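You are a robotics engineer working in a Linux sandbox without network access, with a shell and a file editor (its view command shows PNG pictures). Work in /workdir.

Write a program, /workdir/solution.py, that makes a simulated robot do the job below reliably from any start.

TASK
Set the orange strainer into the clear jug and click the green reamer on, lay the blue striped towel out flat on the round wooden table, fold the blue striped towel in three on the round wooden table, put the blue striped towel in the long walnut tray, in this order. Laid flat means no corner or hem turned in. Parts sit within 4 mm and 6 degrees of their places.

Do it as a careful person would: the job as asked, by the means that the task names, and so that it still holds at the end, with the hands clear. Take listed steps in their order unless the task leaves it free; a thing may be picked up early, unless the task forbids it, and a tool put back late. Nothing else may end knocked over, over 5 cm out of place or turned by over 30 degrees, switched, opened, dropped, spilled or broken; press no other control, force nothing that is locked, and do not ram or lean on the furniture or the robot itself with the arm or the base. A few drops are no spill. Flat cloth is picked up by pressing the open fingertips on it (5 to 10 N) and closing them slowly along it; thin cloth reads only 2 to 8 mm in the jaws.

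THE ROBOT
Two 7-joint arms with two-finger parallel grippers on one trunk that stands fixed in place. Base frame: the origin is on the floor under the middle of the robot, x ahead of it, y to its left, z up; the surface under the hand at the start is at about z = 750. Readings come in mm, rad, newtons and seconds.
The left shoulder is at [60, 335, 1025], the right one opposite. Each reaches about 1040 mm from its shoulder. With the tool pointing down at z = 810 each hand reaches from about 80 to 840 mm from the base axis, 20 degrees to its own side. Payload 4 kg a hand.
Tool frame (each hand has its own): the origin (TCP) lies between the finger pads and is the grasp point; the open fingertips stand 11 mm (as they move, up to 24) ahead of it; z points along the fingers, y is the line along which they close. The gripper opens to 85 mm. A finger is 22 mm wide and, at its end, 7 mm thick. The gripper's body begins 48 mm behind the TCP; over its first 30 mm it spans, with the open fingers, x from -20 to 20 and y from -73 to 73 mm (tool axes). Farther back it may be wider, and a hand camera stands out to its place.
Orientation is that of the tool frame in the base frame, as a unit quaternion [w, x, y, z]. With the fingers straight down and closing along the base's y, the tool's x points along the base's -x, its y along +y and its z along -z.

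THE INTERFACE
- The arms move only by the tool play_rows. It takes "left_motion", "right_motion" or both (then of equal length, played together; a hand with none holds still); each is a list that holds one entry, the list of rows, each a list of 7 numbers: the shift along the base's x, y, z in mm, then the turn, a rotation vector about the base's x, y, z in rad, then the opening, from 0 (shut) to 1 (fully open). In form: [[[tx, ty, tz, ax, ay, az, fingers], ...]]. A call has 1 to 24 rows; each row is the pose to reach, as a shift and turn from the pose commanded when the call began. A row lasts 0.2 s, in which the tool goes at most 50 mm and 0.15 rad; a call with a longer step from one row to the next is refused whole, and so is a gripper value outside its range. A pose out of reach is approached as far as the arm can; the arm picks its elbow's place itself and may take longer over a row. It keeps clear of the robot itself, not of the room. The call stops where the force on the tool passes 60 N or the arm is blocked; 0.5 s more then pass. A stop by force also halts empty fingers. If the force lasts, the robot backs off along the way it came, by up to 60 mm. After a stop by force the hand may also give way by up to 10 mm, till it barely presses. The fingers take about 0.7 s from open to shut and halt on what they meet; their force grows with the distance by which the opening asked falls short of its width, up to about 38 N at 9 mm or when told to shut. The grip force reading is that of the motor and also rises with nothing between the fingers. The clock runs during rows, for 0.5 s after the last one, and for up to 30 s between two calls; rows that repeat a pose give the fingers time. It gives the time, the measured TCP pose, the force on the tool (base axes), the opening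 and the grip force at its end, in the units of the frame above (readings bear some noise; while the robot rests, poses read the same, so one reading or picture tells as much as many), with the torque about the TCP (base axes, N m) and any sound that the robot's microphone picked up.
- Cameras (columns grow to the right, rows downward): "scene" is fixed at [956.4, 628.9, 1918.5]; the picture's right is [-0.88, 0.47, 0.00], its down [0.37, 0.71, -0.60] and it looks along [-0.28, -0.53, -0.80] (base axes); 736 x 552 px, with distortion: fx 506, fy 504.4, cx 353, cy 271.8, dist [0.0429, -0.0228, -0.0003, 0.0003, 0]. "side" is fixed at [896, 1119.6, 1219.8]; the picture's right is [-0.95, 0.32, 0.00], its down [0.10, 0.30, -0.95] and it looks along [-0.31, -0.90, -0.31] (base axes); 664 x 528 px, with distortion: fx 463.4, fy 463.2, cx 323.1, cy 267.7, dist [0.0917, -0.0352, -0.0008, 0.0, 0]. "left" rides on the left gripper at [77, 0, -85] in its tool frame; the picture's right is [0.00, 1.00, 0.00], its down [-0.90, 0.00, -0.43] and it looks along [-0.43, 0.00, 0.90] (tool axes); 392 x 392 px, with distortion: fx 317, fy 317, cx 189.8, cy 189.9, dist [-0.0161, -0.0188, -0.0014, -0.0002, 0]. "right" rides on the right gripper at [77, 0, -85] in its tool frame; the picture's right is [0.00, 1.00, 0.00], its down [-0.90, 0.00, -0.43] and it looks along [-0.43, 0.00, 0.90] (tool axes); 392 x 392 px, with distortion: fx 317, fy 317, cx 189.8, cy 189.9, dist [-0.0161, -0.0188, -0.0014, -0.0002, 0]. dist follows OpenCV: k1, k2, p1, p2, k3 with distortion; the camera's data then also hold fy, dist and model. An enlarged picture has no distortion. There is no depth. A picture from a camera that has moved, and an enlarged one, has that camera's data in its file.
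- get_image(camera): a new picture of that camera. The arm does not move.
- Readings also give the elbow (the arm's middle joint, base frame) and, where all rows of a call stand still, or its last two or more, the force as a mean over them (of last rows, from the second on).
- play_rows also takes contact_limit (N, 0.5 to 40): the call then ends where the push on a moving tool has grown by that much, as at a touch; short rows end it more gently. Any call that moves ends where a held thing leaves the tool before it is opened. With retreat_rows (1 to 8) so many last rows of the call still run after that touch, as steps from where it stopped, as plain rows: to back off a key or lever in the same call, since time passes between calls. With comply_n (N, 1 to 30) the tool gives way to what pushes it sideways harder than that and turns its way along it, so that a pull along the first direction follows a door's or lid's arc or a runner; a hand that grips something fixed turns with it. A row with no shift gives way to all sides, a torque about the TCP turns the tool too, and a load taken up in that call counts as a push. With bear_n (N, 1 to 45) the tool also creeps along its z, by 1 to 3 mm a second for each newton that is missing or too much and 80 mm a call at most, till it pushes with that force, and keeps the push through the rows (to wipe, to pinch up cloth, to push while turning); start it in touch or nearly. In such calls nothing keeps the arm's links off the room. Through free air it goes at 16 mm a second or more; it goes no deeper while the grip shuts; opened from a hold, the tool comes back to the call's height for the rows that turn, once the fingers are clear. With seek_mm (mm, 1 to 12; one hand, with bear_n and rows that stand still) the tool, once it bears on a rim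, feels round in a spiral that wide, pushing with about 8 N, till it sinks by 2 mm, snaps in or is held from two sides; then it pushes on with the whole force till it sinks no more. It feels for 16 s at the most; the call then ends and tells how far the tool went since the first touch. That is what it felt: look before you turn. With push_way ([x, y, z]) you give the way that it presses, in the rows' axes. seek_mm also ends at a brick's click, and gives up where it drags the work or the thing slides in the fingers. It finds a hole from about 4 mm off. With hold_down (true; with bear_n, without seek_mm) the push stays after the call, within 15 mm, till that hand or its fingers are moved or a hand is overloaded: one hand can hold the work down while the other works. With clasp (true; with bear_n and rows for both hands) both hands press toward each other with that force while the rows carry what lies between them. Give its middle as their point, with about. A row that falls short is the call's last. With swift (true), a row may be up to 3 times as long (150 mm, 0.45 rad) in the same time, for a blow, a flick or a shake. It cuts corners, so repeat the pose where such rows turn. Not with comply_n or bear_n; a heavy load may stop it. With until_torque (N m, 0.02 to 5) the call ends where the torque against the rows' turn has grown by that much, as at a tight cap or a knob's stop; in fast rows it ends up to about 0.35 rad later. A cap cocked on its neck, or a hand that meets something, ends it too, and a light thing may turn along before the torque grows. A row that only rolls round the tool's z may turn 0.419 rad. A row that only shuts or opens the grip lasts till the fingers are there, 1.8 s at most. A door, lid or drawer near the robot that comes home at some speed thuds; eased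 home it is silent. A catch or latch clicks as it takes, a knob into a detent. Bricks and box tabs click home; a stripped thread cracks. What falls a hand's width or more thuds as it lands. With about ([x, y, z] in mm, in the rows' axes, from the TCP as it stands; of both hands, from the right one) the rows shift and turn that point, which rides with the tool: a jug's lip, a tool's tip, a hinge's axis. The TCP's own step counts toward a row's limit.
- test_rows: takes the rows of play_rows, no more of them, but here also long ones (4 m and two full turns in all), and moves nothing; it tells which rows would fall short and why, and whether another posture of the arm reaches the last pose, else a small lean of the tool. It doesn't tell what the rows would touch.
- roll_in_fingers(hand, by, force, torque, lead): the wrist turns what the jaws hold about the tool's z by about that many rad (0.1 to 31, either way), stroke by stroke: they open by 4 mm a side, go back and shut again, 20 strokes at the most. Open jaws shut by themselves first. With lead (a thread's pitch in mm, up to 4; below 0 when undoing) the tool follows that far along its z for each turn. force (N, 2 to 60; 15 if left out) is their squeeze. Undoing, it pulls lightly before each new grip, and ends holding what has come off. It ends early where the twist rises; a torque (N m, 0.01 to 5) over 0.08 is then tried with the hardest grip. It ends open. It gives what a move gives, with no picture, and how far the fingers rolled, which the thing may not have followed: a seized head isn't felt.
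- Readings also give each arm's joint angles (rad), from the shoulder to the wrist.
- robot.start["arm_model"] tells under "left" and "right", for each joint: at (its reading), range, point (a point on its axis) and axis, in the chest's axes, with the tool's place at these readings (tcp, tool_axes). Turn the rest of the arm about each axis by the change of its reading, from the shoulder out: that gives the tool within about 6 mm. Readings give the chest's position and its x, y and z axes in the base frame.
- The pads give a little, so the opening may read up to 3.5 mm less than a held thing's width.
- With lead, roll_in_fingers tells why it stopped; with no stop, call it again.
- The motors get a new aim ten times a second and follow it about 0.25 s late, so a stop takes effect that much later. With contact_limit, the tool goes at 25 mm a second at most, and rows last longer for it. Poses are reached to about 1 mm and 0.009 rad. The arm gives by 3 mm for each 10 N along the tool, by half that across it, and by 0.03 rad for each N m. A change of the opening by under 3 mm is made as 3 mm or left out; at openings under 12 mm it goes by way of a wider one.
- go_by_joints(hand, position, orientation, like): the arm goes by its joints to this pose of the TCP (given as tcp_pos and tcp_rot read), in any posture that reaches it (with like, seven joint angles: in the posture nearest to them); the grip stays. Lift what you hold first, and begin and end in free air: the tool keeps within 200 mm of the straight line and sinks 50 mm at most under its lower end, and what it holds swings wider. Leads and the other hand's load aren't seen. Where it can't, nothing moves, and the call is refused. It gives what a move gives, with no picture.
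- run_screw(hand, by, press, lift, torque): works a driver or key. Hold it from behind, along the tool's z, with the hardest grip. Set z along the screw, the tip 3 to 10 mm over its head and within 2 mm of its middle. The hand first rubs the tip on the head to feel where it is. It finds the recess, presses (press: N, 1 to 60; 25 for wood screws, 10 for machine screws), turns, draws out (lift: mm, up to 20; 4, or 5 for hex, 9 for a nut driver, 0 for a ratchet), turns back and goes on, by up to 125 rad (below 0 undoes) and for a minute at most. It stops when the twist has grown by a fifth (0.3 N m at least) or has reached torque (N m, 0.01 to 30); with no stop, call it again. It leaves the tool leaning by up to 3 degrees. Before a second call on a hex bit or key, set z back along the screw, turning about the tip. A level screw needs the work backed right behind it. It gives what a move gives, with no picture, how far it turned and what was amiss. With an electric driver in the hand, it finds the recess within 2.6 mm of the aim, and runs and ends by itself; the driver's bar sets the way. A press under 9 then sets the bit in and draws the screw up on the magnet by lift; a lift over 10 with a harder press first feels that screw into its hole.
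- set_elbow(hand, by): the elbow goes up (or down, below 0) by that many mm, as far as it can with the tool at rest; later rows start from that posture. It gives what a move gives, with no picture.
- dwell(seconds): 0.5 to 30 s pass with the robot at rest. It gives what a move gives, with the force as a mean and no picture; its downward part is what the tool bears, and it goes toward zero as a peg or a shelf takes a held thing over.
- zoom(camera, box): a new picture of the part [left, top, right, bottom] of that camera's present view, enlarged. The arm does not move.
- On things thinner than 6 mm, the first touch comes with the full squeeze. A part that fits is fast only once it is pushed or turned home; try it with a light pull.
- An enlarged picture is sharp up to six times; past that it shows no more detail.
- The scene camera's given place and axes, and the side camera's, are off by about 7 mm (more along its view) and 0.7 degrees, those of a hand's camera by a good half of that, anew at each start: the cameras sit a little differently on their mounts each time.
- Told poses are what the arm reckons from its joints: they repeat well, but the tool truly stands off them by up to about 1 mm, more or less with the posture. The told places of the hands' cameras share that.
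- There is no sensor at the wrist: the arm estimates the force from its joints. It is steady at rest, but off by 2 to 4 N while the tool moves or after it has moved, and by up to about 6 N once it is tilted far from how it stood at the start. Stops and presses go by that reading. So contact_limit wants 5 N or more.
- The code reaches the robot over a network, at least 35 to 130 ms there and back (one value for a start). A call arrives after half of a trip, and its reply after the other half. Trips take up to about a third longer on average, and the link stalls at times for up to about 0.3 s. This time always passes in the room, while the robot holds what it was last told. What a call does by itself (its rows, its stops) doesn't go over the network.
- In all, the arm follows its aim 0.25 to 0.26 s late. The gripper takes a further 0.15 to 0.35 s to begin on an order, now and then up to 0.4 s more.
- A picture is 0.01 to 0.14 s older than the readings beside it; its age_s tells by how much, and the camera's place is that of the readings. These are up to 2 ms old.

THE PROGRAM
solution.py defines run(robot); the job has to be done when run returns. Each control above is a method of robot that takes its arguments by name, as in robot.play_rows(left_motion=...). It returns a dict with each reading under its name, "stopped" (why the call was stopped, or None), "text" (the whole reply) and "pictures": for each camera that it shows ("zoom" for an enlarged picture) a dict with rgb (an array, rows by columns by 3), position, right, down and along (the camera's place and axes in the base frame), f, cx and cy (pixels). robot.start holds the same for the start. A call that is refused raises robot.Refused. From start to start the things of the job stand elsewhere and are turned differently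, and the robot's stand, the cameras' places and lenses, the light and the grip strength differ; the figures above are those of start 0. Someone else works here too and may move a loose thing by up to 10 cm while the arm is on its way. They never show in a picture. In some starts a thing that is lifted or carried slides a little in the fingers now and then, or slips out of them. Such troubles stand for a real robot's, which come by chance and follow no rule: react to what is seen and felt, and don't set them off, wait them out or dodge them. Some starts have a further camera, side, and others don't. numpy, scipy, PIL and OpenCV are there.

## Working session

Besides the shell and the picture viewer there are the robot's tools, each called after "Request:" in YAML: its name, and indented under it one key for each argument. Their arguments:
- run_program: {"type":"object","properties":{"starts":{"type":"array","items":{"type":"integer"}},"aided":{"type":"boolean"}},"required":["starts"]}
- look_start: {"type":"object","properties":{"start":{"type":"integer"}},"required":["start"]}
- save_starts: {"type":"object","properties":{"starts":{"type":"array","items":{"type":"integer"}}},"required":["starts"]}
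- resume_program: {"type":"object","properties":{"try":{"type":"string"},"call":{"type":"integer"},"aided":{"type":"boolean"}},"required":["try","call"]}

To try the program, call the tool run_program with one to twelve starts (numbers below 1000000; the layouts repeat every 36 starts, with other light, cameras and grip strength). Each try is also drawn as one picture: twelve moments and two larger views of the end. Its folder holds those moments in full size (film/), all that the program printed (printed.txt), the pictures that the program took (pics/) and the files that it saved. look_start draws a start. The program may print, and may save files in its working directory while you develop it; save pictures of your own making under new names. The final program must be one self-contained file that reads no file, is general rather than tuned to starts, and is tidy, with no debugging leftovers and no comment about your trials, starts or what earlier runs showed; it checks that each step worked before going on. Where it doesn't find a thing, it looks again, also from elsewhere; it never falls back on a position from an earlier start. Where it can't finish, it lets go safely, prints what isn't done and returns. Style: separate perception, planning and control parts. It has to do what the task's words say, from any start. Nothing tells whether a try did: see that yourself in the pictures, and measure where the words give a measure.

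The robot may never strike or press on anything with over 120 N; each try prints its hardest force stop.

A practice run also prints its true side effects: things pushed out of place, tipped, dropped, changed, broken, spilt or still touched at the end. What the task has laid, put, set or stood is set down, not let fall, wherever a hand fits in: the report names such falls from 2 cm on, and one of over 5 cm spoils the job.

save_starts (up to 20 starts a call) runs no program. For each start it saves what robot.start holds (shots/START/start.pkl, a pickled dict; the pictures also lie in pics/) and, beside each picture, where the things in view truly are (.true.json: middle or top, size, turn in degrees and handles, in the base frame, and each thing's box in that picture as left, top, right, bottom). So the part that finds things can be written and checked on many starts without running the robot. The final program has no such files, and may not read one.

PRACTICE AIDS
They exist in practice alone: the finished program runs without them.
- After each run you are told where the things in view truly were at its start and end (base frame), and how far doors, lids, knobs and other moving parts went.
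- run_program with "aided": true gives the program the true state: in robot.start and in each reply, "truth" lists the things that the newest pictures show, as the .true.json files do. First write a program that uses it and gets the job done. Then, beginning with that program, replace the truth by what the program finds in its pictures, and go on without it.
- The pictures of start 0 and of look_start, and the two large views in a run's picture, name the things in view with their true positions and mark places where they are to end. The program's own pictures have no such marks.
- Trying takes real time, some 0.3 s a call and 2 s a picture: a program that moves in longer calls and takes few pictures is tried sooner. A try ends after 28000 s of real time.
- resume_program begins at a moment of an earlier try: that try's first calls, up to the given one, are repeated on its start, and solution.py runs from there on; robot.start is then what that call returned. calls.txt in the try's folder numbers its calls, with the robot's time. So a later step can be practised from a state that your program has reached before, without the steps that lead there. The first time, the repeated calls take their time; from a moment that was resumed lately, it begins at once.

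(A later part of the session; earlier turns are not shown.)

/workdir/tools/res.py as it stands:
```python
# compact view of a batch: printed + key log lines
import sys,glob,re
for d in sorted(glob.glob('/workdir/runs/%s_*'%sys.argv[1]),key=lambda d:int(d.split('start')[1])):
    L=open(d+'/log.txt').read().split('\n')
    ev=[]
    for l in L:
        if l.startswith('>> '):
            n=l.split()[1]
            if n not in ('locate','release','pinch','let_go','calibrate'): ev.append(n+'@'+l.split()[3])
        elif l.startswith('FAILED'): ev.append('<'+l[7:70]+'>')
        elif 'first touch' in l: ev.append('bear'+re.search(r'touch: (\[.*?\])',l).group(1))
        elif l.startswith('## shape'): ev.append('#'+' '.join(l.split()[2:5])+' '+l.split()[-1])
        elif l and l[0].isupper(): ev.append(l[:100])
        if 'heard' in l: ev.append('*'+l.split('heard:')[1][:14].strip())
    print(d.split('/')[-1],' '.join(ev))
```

Request:
run_program:
  starts: [24,37,65,75,88,107,110,123,131,142,150,168]

```text
start 24: the program ran to its end; ended at 132 s after 67 calls; force stops 0; side effects: none; picture: runs/040_start24/film.png
truly, at the start (base frame, mm): press jug middle [666.0, 59.0, 784.0], turned -90.0 degrees; press strainer middle [751.0, 59.0, 767.0], turned -90.0 degrees; reamer middle [706.0, 144.0, 776.0], turned -90.0 degrees; blue striped towel middle [636.0, -168.0, 770.0], its own corners [[526.0, -125.0, 756.0], [535.0, -233.0, 753.0], [664.0, -195.0, 780.0], [733.0, -105.0, 751.0]], 24% lying open; round wooden table top [883.0, -181.0, 750.0], turned -90.0 degrees; long walnut tray inside top [771.0, -456.0, 755.0], turned -90.0 degrees; press tray middle [706.0, 99.0, 756.0], turned -90.0 degrees
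truly, at the end (base frame, mm): press jug middle [667.0, 58.0, 784.0], turned -89.0 degrees; press strainer middle [667.0, 58.0, 817.0], turned -86.0 degrees; reamer middle [667.0, 58.0, 838.0], turned -116.0 degrees; blue striped towel middle [636.0, -168.0, 770.0], its own corners [[526.0, -125.0, 756.0], [535.0, -233.0, 753.0], [664.0, -195.0, 780.0], [733.0, -105.0, 751.0]], 24% lying open; round wooden table top [883.0, -181.0, 750.0], turned -90.0 degrees; long walnut tray inside top [771.0, -456.0, 755.0], turned -90.0 degrees; press tray middle [706.0, 99.0, 756.0], turned -90.0 degrees

start 37: the program ran to its end; ended at 146 s after 80 calls; force stops 0; side effects: none; picture: runs/040_start37/film.png
truly, at the start (base frame, mm): press jug middle [516.0, 59.0, 784.0], turned -90.0 degrees; press strainer middle [601.0, 59.0, 767.0], turned -90.0 degrees; reamer middle [556.0, 144.0, 776.0], turned -90.0 degrees; blue striped towel middle [486.0, -168.0, 770.0], its own corners [[376.0, -125.0, 756.0], [385.0, -233.0, 753.0], [514.0, -195.0, 780.0], [583.0, -105.0, 751.0]], 24% lying open; round wooden table top [733.0, -181.0, 750.0], turned -90.0 degrees; long walnut tray inside top [621.0, -456.0, 755.0], turned -90.0 degrees; press tray middle [556.0, 99.0, 756.0], turned -90.0 degrees
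truly, at the end (base frame, mm): press jug middle [519.0, 61.0, 784.0], turned -90.0 degrees; press strainer middle [519.0, 61.0, 817.0], turned -38.0 degrees; reamer middle [519.0, 61.0, 838.0], turned -121.0 degrees; blue striped towel middle [486.0, -168.0, 770.0], its own corners [[376.0, -125.0, 756.0], [385.0, -233.0, 753.0], [514.0, -195.0, 780.0], [583.0, -105.0, 751.0]], 24% lying open; round wooden table top [733.0, -181.0, 750.0], turned -90.0 degrees; long walnut tray inside top [621.0, -456.0, 755.0], turned -90.0 degrees; press tray middle [556.0, 99.0, 756.0], turned -90.0 degrees
Trying anew: the strainer is no longer where it was seen

start 65: the program ran to its end; ended at 147 s after 70 calls; force stops 0; side effects: none; picture: runs/040_start65/film.png
truly, at the start (base frame, mm): press jug middle [516.0, 9.0, 784.0], turned -90.0 degrees; press strainer middle [601.0, 9.0, 767.0], turned -90.0 degrees; reamer middle [556.0, 94.0, 776.0], turned -90.0 degrees; blue striped towel middle [486.0, -218.0, 770.0], its own corners [[376.0, -175.0, 756.0], [385.0, -283.0, 753.0], [514.0, -245.0, 780.0], [583.0, -155.0, 751.0]], 24% lying open; round wooden table top [733.0, -231.0, 750.0], turned -90.0 degrees; long walnut tray inside top [621.0, -506.0, 755.0], turned -90.0 degrees; press tray middle [556.0, 49.0, 756.0], turned -90.0 degrees
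truly, at the end (base frame, mm): press jug middle [516.0, 2.0, 784.0], turned -91.0 degrees; press strainer middle [517.0, 2.0, 817.0], turned -72.0 degrees; reamer middle [517.0, 2.0, 838.0], turned -131.0 degrees; blue striped towel middle [486.0, -218.0, 770.0], its own corners [[376.0, -175.0, 756.0], [385.0, -283.0, 753.0], [514.0, -245.0, 780.0], [583.0, -155.0, 751.0]], 24% lying open; round wooden table top [733.0, -231.0, 750.0], turned -90.0 degrees; long walnut tray inside top [621.0, -506.0, 755.0], turned -90.0 degrees; press tray middle [556.0, 49.0, 756.0], turned -90.0 degrees

start 75: the program ran to its end; ended at 127 s after 67 calls; force stops 0; side effects: none; picture: runs/040_start75/film.png
truly, at the start (base frame, mm): press jug middle [616.0, -91.0, 784.0], turned -90.0 degrees; press strainer middle [701.0, -91.0, 767.0], turned -90.0 degrees; reamer middle [656.0, -6.0, 776.0], turned -90.0 degrees; blue striped towel middle [586.0, -318.0, 770.0], its own corners [[476.0, -275.0, 756.0], [485.0, -383.0, 753.0], [614.0, -345.0, 780.0], [683.0, -255.0, 751.0]], 24% lying open; round wooden table top [833.0, -331.0, 750.0], turned -90.0 degrees; long walnut tray inside top [721.0, -606.0, 755.0], turned -90.0 degrees; press tray middle [656.0, -51.0, 756.0], turned -90.0 degrees
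truly, at the end (base frame, mm): press jug middle [618.0, -89.0, 784.0], turned -90.0 degrees; press strainer middle [618.0, -89.0, 817.0], turned -36.0 degrees; reamer middle [618.0, -89.0, 838.0], turned -136.0 degrees; blue striped towel middle [586.0, -318.0, 770.0], its own corners [[476.0, -275.0, 756.0], [485.0, -383.0, 753.0], [614.0, -345.0, 780.0], [683.0, -255.0, 751.0]], 24% lying open; round wooden table top [833.0, -331.0, 750.0], turned -90.0 degrees; long walnut tray inside top [721.0, -606.0, 755.0], turned -90.0 degrees; press tray middle [656.0, -51.0, 756.0], turned -90.0 degrees; checked napkin middle [348.0, 586.0, 619.0], its own corners [[449.0, 650.0, 601.0], [445.0, 565.0, 601.0], [367.0, 448.0, 601.0], [273.0, 629.0, 605.0]], 29% lying open

start 88: the program ran to its end; ended at 127 s after 68 calls; force stops 0; side effects: none; picture: runs/040_start88/film.png
truly, at the start (base frame, mm): press jug middle [616.0, -141.0, 784.0], turned -90.0 degrees; press strainer middle [701.0, -141.0, 767.0], turned -90.0 degrees; reamer middle [656.0, -56.0, 776.0], turned -90.0 degrees; blue striped towel middle [586.0, -368.0, 770.0], its own corners [[476.0, -325.0, 756.0], [485.0, -433.0, 753.0], [614.0, -395.0, 780.0], [683.0, -305.0, 751.0]], 24% lying open; round wooden table top [833.0, -381.0, 750.0], turned -90.0 degrees; long walnut tray inside top [721.0, -656.0, 755.0], turned -90.0 degrees; press tray middle [656.0, -101.0, 756.0], turned -90.0 degrees
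truly, at the end (base frame, mm): press jug middle [619.0, -139.0, 784.0], turned -90.0 degrees; press strainer middle [618.0, -139.0, 817.0], turned -36.0 degrees; reamer middle [618.0, -139.0, 838.0], turned -127.0 degrees; blue striped towel middle [586.0, -368.0, 770.0], its own corners [[476.0, -325.0, 756.0], [485.0, -433.0, 753.0], [614.0, -395.0, 780.0], [683.0, -305.0, 751.0]], 24% lying open; round wooden table top [833.0, -381.0, 750.0], turned -90.0 degrees; long walnut tray inside top [721.0, -656.0, 755.0], turned -90.0 degrees; press tray middle [656.0, -101.0, 756.0], turned -90.0 degrees; checked napkin middle [348.0, 536.0, 619.0], its own corners [[449.0, 600.0, 601.0], [445.0, 515.0, 601.0], [367.0, 398.0, 601.0], [273.0, 579.0, 605.0]], 29% lying open

start 107: the program ran to its end; ended at 146 s after 79 calls; force stops 0; side effects: none; picture: runs/040_start107/film.png
truly, at the start (base frame, mm): press jug middle [616.0, -141.0, 784.0], turned -90.0 degrees; press strainer middle [701.0, -141.0, 767.0], turned -90.0 degrees; reamer middle [656.0, -56.0, 776.0], turned -90.0 degrees; blue striped towel middle [586.0, -368.0, 770.0], its own corners [[476.0, -325.0, 756.0], [485.0, -433.0, 753.0], [614.0, -395.0, 780.0], [683.0, -305.0, 751.0]], 24% lying open; round wooden table top [833.0, -381.0, 750.0], turned -90.0 degrees; long walnut tray inside top [721.0, -656.0, 755.0], turned -90.0 degrees; press tray middle [656.0, -101.0, 756.0], turned -90.0 degrees
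truly, at the end (base frame, mm): press jug middle [619.0, -144.0, 784.0], turned -90.0 degrees; press strainer middle [619.0, -144.0, 817.0], turned -66.0 degrees; reamer middle [619.0, -144.0, 838.0], turned -141.0 degrees; blue striped towel middle [586.0, -368.0, 770.0], its own corners [[476.0, -325.0, 756.0], [485.0, -433.0, 753.0], [614.0, -395.0, 780.0], [683.0, -305.0, 751.0]], 24% lying open; round wooden table top [833.0, -381.0, 750.0], turned -90.0 degrees; long walnut tray inside top [721.0, -656.0, 755.0], turned -90.0 degrees; press tray middle [656.0, -101.0, 756.0], turned -90.0 degrees; checked napkin middle [348.0, 536.0, 619.0], its own corners [[449.0, 600.0, 601.0], [445.0, 515.0, 601.0], [367.0, 398.0, 601.0], [273.0, 579.0, 605.0]], 29% lying open
Trying anew: the strainer is no longer where it was seen

start 110: the program ran to its end; ended at 131 s after 67 calls; force stops 0; side effects: none; picture: runs/040_start110/film.png
truly, at the start (base frame, mm): press jug middle [616.0, -41.0, 784.0], turned -90.0 degrees; press strainer middle [701.0, -41.0, 767.0], turned -90.0 degrees; reamer middle [656.0, 44.0, 776.0], turned -90.0 degrees; blue striped towel middle [586.0, -268.0, 770.0], its own corners [[476.0, -225.0, 756.0], [485.0, -333.0, 753.0], [614.0, -295.0, 780.0], [683.0, -205.0, 751.0]], 24% lying open; round wooden table top [833.0, -281.0, 750.0], turned -90.0 degrees; long walnut tray inside top [721.0, -556.0, 755.0], turned -90.0 degrees; press tray middle [656.0, -1.0, 756.0], turned -90.0 degrees
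truly, at the end (base frame, mm): press jug middle [618.0, -42.0, 784.0], turned -90.0 degrees; press strainer middle [619.0, -42.0, 817.0], turned -30.0 degrees; reamer middle [619.0, -42.0, 838.0], turned -119.0 degrees; blue striped towel middle [586.0, -268.0, 770.0], its own corners [[476.0, -225.0, 756.0], [485.0, -333.0, 753.0], [614.0, -295.0, 780.0], [683.0, -205.0, 751.0]], 24% lying open; round wooden table top [833.0, -281.0, 750.0], turned -90.0 degrees; long walnut tray inside top [721.0, -556.0, 755.0], turned -90.0 degrees; press tray middle [656.0, -1.0, 756.0], turned -90.0 degrees

start 123: the program ran to its end; ended at 133 s after 69 calls; force stops 0; side effects: none; picture: runs/040_start123/film.png
truly, at the start (base frame, mm): press jug middle [616.0, -41.0, 784.0], turned -90.0 degrees; press strainer middle [701.0, -41.0, 767.0], turned -90.0 degrees; reamer middle [656.0, 44.0, 776.0], turned -90.0 degrees; blue striped towel middle [586.0, -268.0, 770.0], its own corners [[476.0, -225.0, 756.0], [485.0, -333.0, 753.0], [614.0, -295.0, 780.0], [683.0, -205.0, 751.0]], 24% lying open; round wooden table top [833.0, -281.0, 750.0], turned -90.0 degrees; long walnut tray inside top [721.0, -556.0, 755.0], turned -90.0 degrees; press tray middle [656.0, -1.0, 756.0], turned -90.0 degrees
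truly, at the end (base frame, mm): press jug middle [619.0, -39.0, 784.0], turned -90.0 degrees; press strainer middle [619.0, -39.0, 817.0], turned -57.0 degrees; reamer middle [619.0, -39.0, 838.0], turned -139.0 degrees; blue striped towel middle [586.0, -268.0, 770.0], its own corners [[476.0, -225.0, 756.0], [485.0, -333.0, 753.0], [614.0, -295.0, 780.0], [683.0, -205.0, 751.0]], 24% lying open; round wooden table top [833.0, -281.0, 750.0], turned -90.0 degrees; long walnut tray inside top [721.0, -556.0, 755.0], turned -90.0 degrees; press tray middle [656.0, -1.0, 756.0], turned -90.0 degrees

start 131: the program ran to its end; ended at 137 s after 73 calls; force stops 0; side effects: none; picture: runs/040_start131/film.png
truly, at the start (base frame, mm): press jug middle [616.0, -41.0, 784.0], turned -90.0 degrees; press strainer middle [701.0, -41.0, 767.0], turned -90.0 degrees; reamer middle [656.0, 44.0, 776.0], turned -90.0 degrees; blue striped towel middle [586.0, -268.0, 770.0], its own corners [[476.0, -225.0, 756.0], [485.0, -333.0, 753.0], [614.0, -295.0, 780.0], [683.0, -205.0, 751.0]], 24% lying open; round wooden table top [833.0, -281.0, 750.0], turned -90.0 degrees; long walnut tray inside top [721.0, -556.0, 755.0], turned -90.0 degrees; press tray middle [656.0, -1.0, 756.0], turned -90.0 degrees
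truly, at the end (base frame, mm): press jug middle [618.0, -40.0, 784.0], turned -90.0 degrees; press strainer middle [618.0, -40.0, 817.0], turned -32.0 degrees; reamer middle [618.0, -40.0, 838.0], turned -119.0 degrees; blue striped towel middle [586.0, -268.0, 770.0], its own corners [[476.0, -225.0, 756.0], [485.0, -333.0, 753.0], [614.0, -295.0, 780.0], [683.0, -205.0, 751.0]], 24% lying open; round wooden table top [833.0, -281.0, 750.0], turned -90.0 degrees; long walnut tray inside top [721.0, -556.0, 755.0], turned -90.0 degrees; press tray middle [656.0, -1.0, 756.0], turned -90.0 degrees

start 142: the program ran to its end; ended at 142 s after 73 calls; force stops 0; side effects: none; picture: runs/040_start142/film.png
truly, at the start (base frame, mm): press jug middle [616.0, -91.0, 784.0], turned -90.0 degrees; press strainer middle [701.0, -91.0, 767.0], turned -90.0 degrees; reamer middle [656.0, -6.0, 776.0], turned -90.0 degrees; blue striped towel middle [586.0, -318.0, 770.0], its own corners [[476.0, -275.0, 756.0], [485.0, -383.0, 753.0], [614.0, -345.0, 780.0], [683.0, -255.0, 751.0]], 24% lying open; round wooden table top [833.0, -331.0, 750.0], turned -90.0 degrees; long walnut tray inside top [721.0, -606.0, 755.0], turned -90.0 degrees; press tray middle [656.0, -51.0, 756.0], turned -90.0 degrees
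truly, at the end (base frame, mm): press jug middle [617.0, -92.0, 784.0], turned -91.0 degrees; press strainer middle [616.0, -92.0, 817.0], turned -115.0 degrees; reamer middle [616.0, -92.0, 838.0], turned -136.0 degrees; blue striped towel middle [586.0, -318.0, 770.0], its own corners [[476.0, -275.0, 756.0], [485.0, -383.0, 753.0], [614.0, -345.0, 780.0], [683.0, -255.0, 751.0]], 24% lying open; round wooden table top [833.0, -331.0, 750.0], turned -90.0 degrees; long walnut tray inside top [721.0, -606.0, 755.0], turned -90.0 degrees; press tray middle [656.0, -51.0, 756.0], turned -90.0 degrees; checked napkin middle [348.0, 586.0, 619.0], its own corners [[449.0, 650.0, 601.0], [445.0, 565.0, 601.0], [367.0, 448.0, 601.0], [273.0, 629.0, 605.0]], 29% lying open

start 150: the program ran to its end; ended at 146 s after 77 calls; force stops 0; side effects: none; picture: runs/040_start150/film.png
truly, at the start (base frame, mm): press jug middle [616.0, 59.0, 784.0], turned -90.0 degrees; press strainer middle [701.0, 59.0, 767.0], turned -90.0 degrees; reamer middle [656.0, 144.0, 776.0], turned -90.0 degrees; blue striped towel middle [586.0, -168.0, 770.0], its own corners [[476.0, -125.0, 756.0], [485.0, -233.0, 753.0], [614.0, -195.0, 780.0], [683.0, -105.0, 751.0]], 24% lying open; round wooden table top [833.0, -181.0, 750.0], turned -90.0 degrees; long walnut tray inside top [721.0, -456.0, 755.0], turned -90.0 degrees; press tray middle [656.0, 99.0, 756.0], turned -90.0 degrees
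truly, at the end (base frame, mm): press jug middle [617.0, 62.0, 784.0], turned -90.0 degrees; press strainer middle [618.0, 63.0, 817.0], turned -39.0 degrees; reamer middle [618.0, 63.0, 838.0], turned -66.0 degrees; blue striped towel middle [586.0, -168.0, 770.0], its own corners [[476.0, -125.0, 756.0], [485.0, -233.0, 753.0], [614.0, -195.0, 780.0], [683.0, -105.0, 751.0]], 24% lying open; round wooden table top [833.0, -181.0, 750.0], turned -90.0 degrees; long walnut tray inside top [721.0, -456.0, 755.0], turned -90.0 degrees; press tray middle [656.0, 99.0, 756.0], turned -90.0 degrees
Trying anew: the reamer is no longer where it was seen

start 168: the program ran to its end; ended at 119 s after 67 calls; force stops 0; side effects: none; picture: runs/040_start168/film.png
truly, at the start (base frame, mm): press jug middle [666.0, 59.0, 784.0], turned -90.0 degrees; press strainer middle [751.0, 59.0, 767.0], turned -90.0 degrees; reamer middle [706.0, 144.0, 776.0], turned -90.0 degrees; blue striped towel middle [636.0, -168.0, 770.0], its own corners [[526.0, -125.0, 756.0], [535.0, -233.0, 753.0], [664.0, -195.0, 780.0], [733.0, -105.0, 751.0]], 24% lying open; round wooden table top [883.0, -181.0, 750.0], turned -90.0 degrees; long walnut tray inside top [771.0, -456.0, 755.0], turned -90.0 degrees; press tray middle [706.0, 99.0, 756.0], turned -90.0 degrees
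truly, at the end (base frame, mm): press jug middle [668.0, 60.0, 784.0], turned -90.0 degrees; press strainer middle [668.0, 60.0, 817.0], turned -79.0 degrees; reamer middle [668.0, 60.0, 838.0], turned -115.0 degrees; blue striped towel middle [636.0, -168.0, 770.0], its own corners [[526.0, -125.0, 756.0], [535.0, -233.0, 753.0], [664.0, -195.0, 780.0], [733.0, -105.0, 751.0]], 24% lying open; round wooden table top [883.0, -181.0, 750.0], turned -90.0 degrees; long walnut tray inside top [771.0, -456.0, 755.0], turned -90.0 degrees; press tray middle [706.0, 99.0, 756.0], turned -90.0 degrees
```

```bash
cd /workdir; python3 tools/res.py 040
```

```text
040_start24 take@19 set_on_base@25 take@37 set_on_base@44 press_reamer_down@56 *snap PRESS DONE
040_start37 take@20 <the strainer is no longer where it was seen> put_back@23 take@29 set_on_base@35 take@50 set_on_base@57 press_reamer_down@69 *snap PRESS DONE
040_start65 take@21 set_on_base@27 bear[0.3, -6.0, -0.5] take@40 set_on_base@47 press_reamer_down@59 *snap PRESS DONE
040_start75 take@20 set_on_base@26 take@37 set_on_base@44 press_reamer_down@56 *snap PRESS DONE
040_start88 take@21 set_on_base@27 take@38 set_on_base@45 press_reamer_down@57 *snap PRESS DONE
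040_start107 take@21 <the strainer is no longer where it was seen> put_back@24 take@30 set_on_base@36 bear[-1.1, -2.0, -6.6] take@48 set_on_base@55 bear[-1.9, -3.2, -10.5] press_reamer_down@68 *snap PRESS DONE
040_start110 take@20 set_on_base@26 take@37 set_on_base@44 press_reamer_down@56 *snap PRESS DONE
040_start123 take@22 set_on_base@28 take@39 set_on_base@46 press_reamer_down@58 *snap PRESS DONE
040_start131 take@26 set_on_base@32 take@43 set_on_base@50 press_reamer_down@62 *snap PRESS DONE
040_start142 take@21 set_on_base@27 take@42 set_on_base@49 bear[-5.2, -1.7, -10.6] press_reamer_down@62 *snap PRESS DONE
040_start150 take@21 set_on_base@27 take@38 <the reamer is no longer where it was seen> put_back@41 take@47 set_on_base@54 press_reamer_down@66 *snap PRESS DONE
040_start168 take@20 set_on_base@26 take@37 set_on_base@44 press_reamer_down@56 *snap PRESS DONE
```

```bash
cd /workdir && grep -v '  J ' runs/040_start65/log.txt | sed -n '/>> set_on_base/,$p' | cut -d'|' -f1-2 | cut -c1-230 | head -14; echo; grep -v '  J ' runs/040_start142/log.txt | sed -n '/>> release/,$p' | cut -d'|' -f1-2 | cut -c1-230 | head -52
```

```text
>> set_on_base call 27 t60
>> locate call 27 t60
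     28   62.6 n8 | r [470.9 -27.6 885.9] F[-1.1 -0.5 -2.4] w62.4 g34 s-7
   parts j [515.3   6.7 754. ] |  s0.41 j0.62 r0.00
     30   64.7 n6 | r [517.3   7.  853. ] F[-0.4 -1.3 -0.3] w62.4 g34 s-8
     31   67.6 n17 | r [517.2   7.1 835.7] F[-1.4  1.8  0.2] w62.4 g34 s-8 stopped in row 12 (right hand): CONTACT
     32   69.0 n9 | r [517.3   7.2 835.3] F[-2.  -1.   0.1] w62.4 g34 s-8 stopped in row 4 (right hand): CONTACT
     33   86.5 n12 | r [518.1   3.1 828.9] F[ 2.3 -0.2  5. ] w62.4 g34 s-8 the right tool went since the first touch: [0.3, -6.0, -0.5]
     34   87.3 n1 | r [517.    2.5 829.2] F[2.  2.1 1.5] w62.4 g34 s-8
>> release call 34 t87
     35   88.5 n1 | r [515.9   2.2 827.2] F[-1.6 -0.6 -0.8] w74.0 g0 s-7
     36   90.0 n5 | r [515.9   2.3 882.2] F[-2.6 -0.3 -2.9] w74.0 g0 s-8
>> locate call 36 t90
     37   93.3 n11 | r [489.9 -12.9 890.4] F[-0.7  1.1 -0.4] w85.2 g0 s-5

>> release call 36 t76
     37   77.2 n1 | r [615.5 -91.3 829. ] F[-0.2  2.  -0.4] w74.3 g0 s-3
     38   78.8 n5 | r [615.1 -91.4 884.1] F[0.  0.4 0.6] w74.3 g0 s-3
>> locate call 38 t79
     39   81.2 n7 | r [ 586.7 -104.2  890.1] F[0.  1.3 0.2] w85.3 g0 s-2
   parts j [619.1 -91.8 754. ] s [619.1 -91.8 804. ] r [657.2  -7.3 754. ] |  j0.27 s0.16 r0.95 s0.73 r0.59
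>> locate call 40 t81
     41   84.0 n7 | r [628.1 -23.4 858.7] F[-0.5  1.6  0. ] w85.3 g0 s-4
   parts r [657.2  -7.1 754. ] |  j0.22 s0.00 r0.93 s0.00
>> take call 42 t84
     43   87.8 n12 | r [657.3  -7.9 882.4] F[-0.2  1.1 -0.7] w54.8 g0 s-15
     44   89.2 n4 | r [656.6  -8.  839.4] F[-2.2  0.3  0.3] w54.8 g0 s-14
     46   92.7 n14 | r [656.7  -7.9 811.3] F[ 1.4  1.  -0.4] w54.8 g0 s-14
     47   96.0 n13 | r [656.9  -8.  785.4] F[0.7 2.1 1. ] w54.8 g0 s-14
     48   97.7 n1 | r [657.1  -7.9 785.9] F[0.7 2.  1.1] w34.0 g44 s-14
     49  100.1 n5 | r [656.5  -8.1 880.3] F[-2.   1.4  0.2] w34.0 g44 s-14
>> set_on_base call 49 t100
>> locate call 49 t100
     50  103.1 n11 | r [ 565.1 -115.4  900.5] F[-1.3  0.9 -1.9] w34.0 g44 s-3
   parts j [619.8 -91.6 754. ] s [619.8 -91.6 804. ] |  r0.94 j0.29 s0.17 s0.76
     52  105.1 n4 | r [618.5 -92.  874.7] F[-0.1  0.6  0.4] w34.0 g44 s-4
     53  108.0 n19 | r [619. -92. 860.] F[0.  1.3 1.1] w34.0 g44 s-4 stopped in row 11 (right hand): CONTACT
     54  109.4 n12 | r [619.2 -92.  860. ] F[0.3 1.1 1.9] w34.0 g44 s-4 stopped in row 4 (right hand): CONTACT
     55  115.8 n12 | r [614.4 -93.5 849.5] F[-0.1 -1.2  0.8] w34.0 g44 s-4 the right tool went since the first touch: [-5.2, -1.7, -10.6] stopped in row 12 (right hand): it sank and bears again, or is held from two sides; the comm
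     56  116.6 n1 | r [614.6 -93.5 853.6] F[-1.6  0.3 -1.2] w34.0 g44 s-4
>> release call 56 t117
     57  117.8 n1 | r [614.8 -93.4 853.8] F[-1.1  0.5 -1.1] w44.3 g0 s-4
     58  119.5 n5 | r [614.7 -93.7 908.9] F[-2.5  1.3  0.5] w44.3 g0 s-4
>> locate call 58 t120
     59  121.9 n7 | r [ 590.3 -104.   890.7] F[0.4 1.6 1.5] w85.3 g0 s-4
   parts j [616.6 -94.4 754. ] s [616.6 -94.4 804. ] r [617.1 -93.4 816. ] |  j0.22 s0.20 r0.45 s0.58 r0.95
>> locate call 60 t122
     61  123.8 n4 | r [ 586.9 -106.3  920.5] F[-0.2  1.   2.4] w85.3 g0 s-4
   parts j [616.8 -93.9 754. ] s [616.8 -93.9 804. ] r [616.9 -93.3 816. ] |  j0.22 s0.20 r0.45 s0.57 r0.97
>> press_reamer_down call 62 t124
     63  126.4 n7 | r [616.8 -93.4 908.7] F[-0.1  1.2 -0.1] w0.0 g36 s-5
     64  130.2 n18 | r [617.4 -93.  885.4] F[0.4 0.8 1.6] w0.0 g37 s-6 stopped in row 16 (right hand): CONTACT
     65  131.6 n6 | r [617.8 -92.7 885.4] F[ 0.1 -0.3  0.9] w0.0 g36 s-6 stopped in row 4 (right hand): CONTACT
     66  134.7 n12 | r [621.1 -90.8 883.5] F[-2.8 -1.3 34.1] w0.0 g35 s-6 heard: snap
     67  135.7 n2 | r [617.8 -92.6 884.3] F[0.1 1.1 3.8] w0.0 g36 s-6
     68  137.1 n4 | r [616.9 -92.6 922.1] F[-1.1  1.8 -0.4] w0.0 g36 s-6
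>> locate call 68 t137
     69  139.7 n8 | r [ 585.9 -106.9  890.6] F[-0.3  1.5  0.2] w85.3 g0 s-4
   parts j [617.3 -93.4 754. ] s [617.3 -93.4 804. ] r [617.8 -92.7 816. ] |  j0.00 j0.00 s0.19 r0.47 s0.59 r0.93
>> locate call 70 t140
     71  141.6 n4 | r [ 587.2 -105.4  920.4] F[1.1 1.4 1.4] w85.3 g0 s-5
   parts j [617.  -93.2 754. ] s [617.  -93.2 804. ] r [617.3 -92.7 816. ] |  j0.00 j0.00 s0.19 r0.46 s0.57 r0.96
PRESS DONE
```

```bash
cd /workdir && wc -l src/*.py dev/*.py && cat src/00_head.py src/20_camera.py
```

```text
   108 src/00_head.py
   113 src/20_camera.py
   190 src/21_things.py
   144 src/22_towel.py
   274 src/30_planning.py
   141 src/40_control.py
    81 src/50_base.py
   252 src/52_press.py
   260 src/54_towel.py
     7 dev/claim.py
    21 dev/e1.py
    11 dev/e2.py
    13 dev/e3.py
    18 dev/e4.py
    20 dev/e5.py
    18 dev/e6.py
    27 dev/e7.py
    30 dev/e8.py
    81 dev/hooks.py
   206 dev/lib0.py
     6 dev/p1.py
    13 dev/p2.py
    11 dev/r1.py
    17 dev/r2.py
    27 dev/r3.py
    31 dev/r4.py
    16 dev/r5.py
    21 dev/r6.py
    17 dev/r7.py
  2174 total
"""Assemble the citrus press, then flatten the striped towel, fold it in three and put it in the tray.

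The file has four parts: perception (pictures to places and shapes), planning (places to hand
poses and paths), control (paths to robot calls) and the task steps, which join them.
Lengths are in mm and angles in degrees, in the robot's base frame.
"""
import re
from contextlib import contextmanager, suppress
from dataclasses import dataclass, replace

import cv2
import numpy as np
from scipy.ndimage import gaussian_filter1d, map_coordinates
from scipy.optimize import least_squares
from scipy.signal import fftconvolve
from scipy.spatial.distance import cdist
from scipy.spatial.transform import Rotation

HANDS = ("left", "right")
OTHER = {"left": "right", "right": "left"}
SIDE = {"left": 1, "right": -1}
UP = np.array([0.0, 0.0, 1.0])

# Sizes of the things.
TABLE_Z, TABLE_RADIUS = 750.0, 505.0
TOWEL_LENGTH, TOWEL_WIDTH, CLOTH_THICKNESS = 450.0, 300.0, 2.5
WALNUT_TRAY = dict(size=(370.0, 220.0), height=25.0, wall=5.0)
PRESS_TRAY = dict(size=(180.0, 180.0), height=12.0, wall=4.0)

# Sizes of a hand, in its tool frame.
FULL_OPENING = 85.0
FINGERTIP = 24.0
WRIST = 309.6
CAMERA_PLACE = np.array([77.0, 0.0, -85.0])
CAMERA_AXIS = np.array([-0.43, 0.0, 0.903])


class StepFailed(Exception):
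    """A step did not go as planned; it may be tried anew after a fresh look."""


class Slipped(StepFailed):
    """What a hand held has left it."""


def vec(*values):
    return np.array(values, float)


def norm(v):
    return np.linalg.norm(v, axis=-1)


def unit(v):
    return np.asarray(v, float) / max(norm(v), 1e-9)


def direction(angle):
    return np.stack([np.cos(np.radians(angle)), np.sin(np.radians(angle))], axis=-1)


def angle_of(v):
    return np.degrees(np.arctan2(v[..., 1], v[..., 0]))


def left_of(v):
    return np.stack([-v[..., 1], v[..., 0]], axis=-1)


def wrap(angle, period=360.0):
    return (angle + period / 2) % period - period / 2


def at_height(place, z):
    return vec(place[0], place[1], z)


@dataclass
class Block:
    """An upright prism with rounded corners. With a wall it is a tray, whose floor is as thick as that wall."""
    centre: np.ndarray
    size: tuple
    angle: float
    top: float
    rounding: float = 15.0
    wall: float = 0.0

    @staticmethod
    def cylinder(centre, radius, top):
        return Block(np.asarray(centre[:2], float), (2 * radius, 2 * radius), 0.0, top, radius)

    def local(self, points):
        axis, offset = direction(self.angle), points[..., :2] - self.centre
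        return np.stack([offset @ axis, offset @ left_of(axis)], axis=-1)

    def gap_in_plan(self, points):
        """Distance of points from the footprint, below zero inside it."""
        excess = np.abs(self.local(points)) - (np.array(self.size) / 2 - self.rounding)
        return norm(np.maximum(excess, 0)) + np.minimum(excess.max(axis=-1), 0) - self.rounding

    def gap(self, points):
        """Distance of points from the prism or, of a tray, from its wall."""
        aside, above = self.gap_in_plan(points), points[..., 2] - self.top
        if self.wall:
            aside = np.maximum(aside, -aside - self.wall)
        return np.hypot(np.maximum(aside, 0), np.maximum(above, 0)) + np.minimum(np.maximum(aside, above), 0)


# ======================================================================================
# Perception
# ======================================================================================

@dataclass
class View:
    """A picture of a hand camera with that camera's place and lens."""
    rgb: np.ndarray
    position: np.ndarray
    axes: np.ndarray
    focal: np.ndarray
    middle: np.ndarray
    distortion: np.ndarray
    opening: float

    @staticmethod
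    def from_picture(picture, opening):
        axes = np.array([picture["right"], picture["down"], picture["along"]], float)
        return View(np.asarray(picture["rgb"]), np.array(picture["position"], float), axes,
                    vec(picture["f"], picture.get("fy", picture["f"])), vec(picture["cx"], picture["cy"]),
                    np.array(picture.get("dist", np.zeros(5)), float), opening)

    def remounted(self, error):
        """The same view with the camera shifted (mm) and turned (degrees) in its own axes."""
        turn = Rotation.from_rotvec(np.radians(error[3:])).as_matrix()
        return replace(self, position=self.position + error[:3] @ self.axes, axes=turn.T @ self.axes)

    def to_pixels(self, local):
        depth = np.maximum(local[..., 2], 1.0)
        x, y = np.clip(local[..., 0] / depth, -1.2, 1.2), np.clip(local[..., 1] / depth, -1.2, 1.2)
        k1, k2, p1, p2, k3 = self.distortion
        r2 = x * x + y * y
        gain = 1 + r2 * (k1 + r2 * (k2 + r2 * k3))
        bent = np.stack([x * gain + 2 * p1 * x * y + p2 * (r2 + 2 * x * x),
                         y * gain + p1 * (r2 + 2 * y * y) + 2 * p2 * x * y], axis=-1)
        return bent * self.focal + self.middle

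    def project(self, points):
        return self.to_pixels((points - self.position) @ self.axes.T)

    def shows(self, points):
        columns, rows = self.project(points).T
        return map_coordinates(self.free_pixels(), [rows, columns], order=0).all()

    def free_pixels(self):
        """Mask of the pixels that the hand's own fingers leave free."""
        free = np.full(self.rgb.shape[:2], 255, np.uint8)
        right = vec(0, 1, 0)
        axes = np.array([right, np.cross(CAMERA_AXIS, right), CAMERA_AXIS])
        half, tip = self.opening / 2, fingertip_reach(self.opening)
        sections = ((tip + 3, 14, -3, 10), (tip - 38, 14, -3, 16), (-48, 22, -3, 34))
        for side in (-1, 1):
            points = np.array([(x, side * (half + y), z) for z, width, inner, outer in sections
                               for x in (-width, width) for y in (inner, outer)])
            pixels = self.to_pixels((points - CAMERA_PLACE) @ axes.T)
            cv2.fillConvexPoly(free, cv2.convexHull(pixels.astype(np.int32)), 0)
        return free


def fingertip_reach(opening):
    """How far the fingertips stand ahead of the TCP at an opening."""
    return np.interp(opening, [0, 20, 40, 60, 75, 85], [24.3, 23.8, 22.0, 18.6, 14.7, 11.0])


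@dataclass
class Grid:
    """A square raster on a level plane; its rows run along x and its columns along y."""
    centre: np.ndarray
    half: float
    cell: float
    z: float

    def place(self, index):
        return np.asarray(index, float) * self.cell + self.centre[:2] - self.half

    def index(self, place):
        return (np.asarray(place)[..., :2] - self.centre[:2] + self.half) / self.cell

    def places(self):
        count = int(2 * self.half / self.cell) + 1
        return self.place(np.moveaxis(np.indices((count, count)), 0, -1))

    def sample(self, raster, places):
        return map_coordinates(raster, np.moveaxis(self.index(places), -1, 0), order=1, mode="nearest")

    def draw(self, view):
        """The view as seen from straight above, and the mask of the cells that it shows."""
        places = self.places()
        pixels = view.project(np.dstack([places, np.full(places.shape[:2], self.z)])).astype(np.float32)
        image = cv2.remap(view.rgb, pixels, None, cv2.INTER_CUBIC, borderMode=cv2.BORDER_REPLICATE)
        shown = cv2.remap(view.free_pixels(), pixels, None, cv2.INTER_LINEAR) == 255
        return image.astype(np.float32), shown


def blur(raster, sigma):
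    return cv2.GaussianBlur(raster.astype(np.float32), (0, 0), sigma)


def distance_to(mask):
    return cv2.distanceTransform((~mask).astype(np.uint8), cv2.DIST_L2, 5)


def largest_patch(mask):
    count, labels, stats, _ = cv2.connectedComponentsWithStats(mask.astype(np.uint8))
    return labels == 1 + np.argmax(stats[1:, cv2.CC_STAT_AREA]) if count > 1 else mask


def gradient(channel):
    """Complex gradient of a raster: the real part along x, the imaginary part along y."""
    along_x, along_y = np.gradient(channel, axis=(0, 1))
    return along_x + 1j * along_y
```

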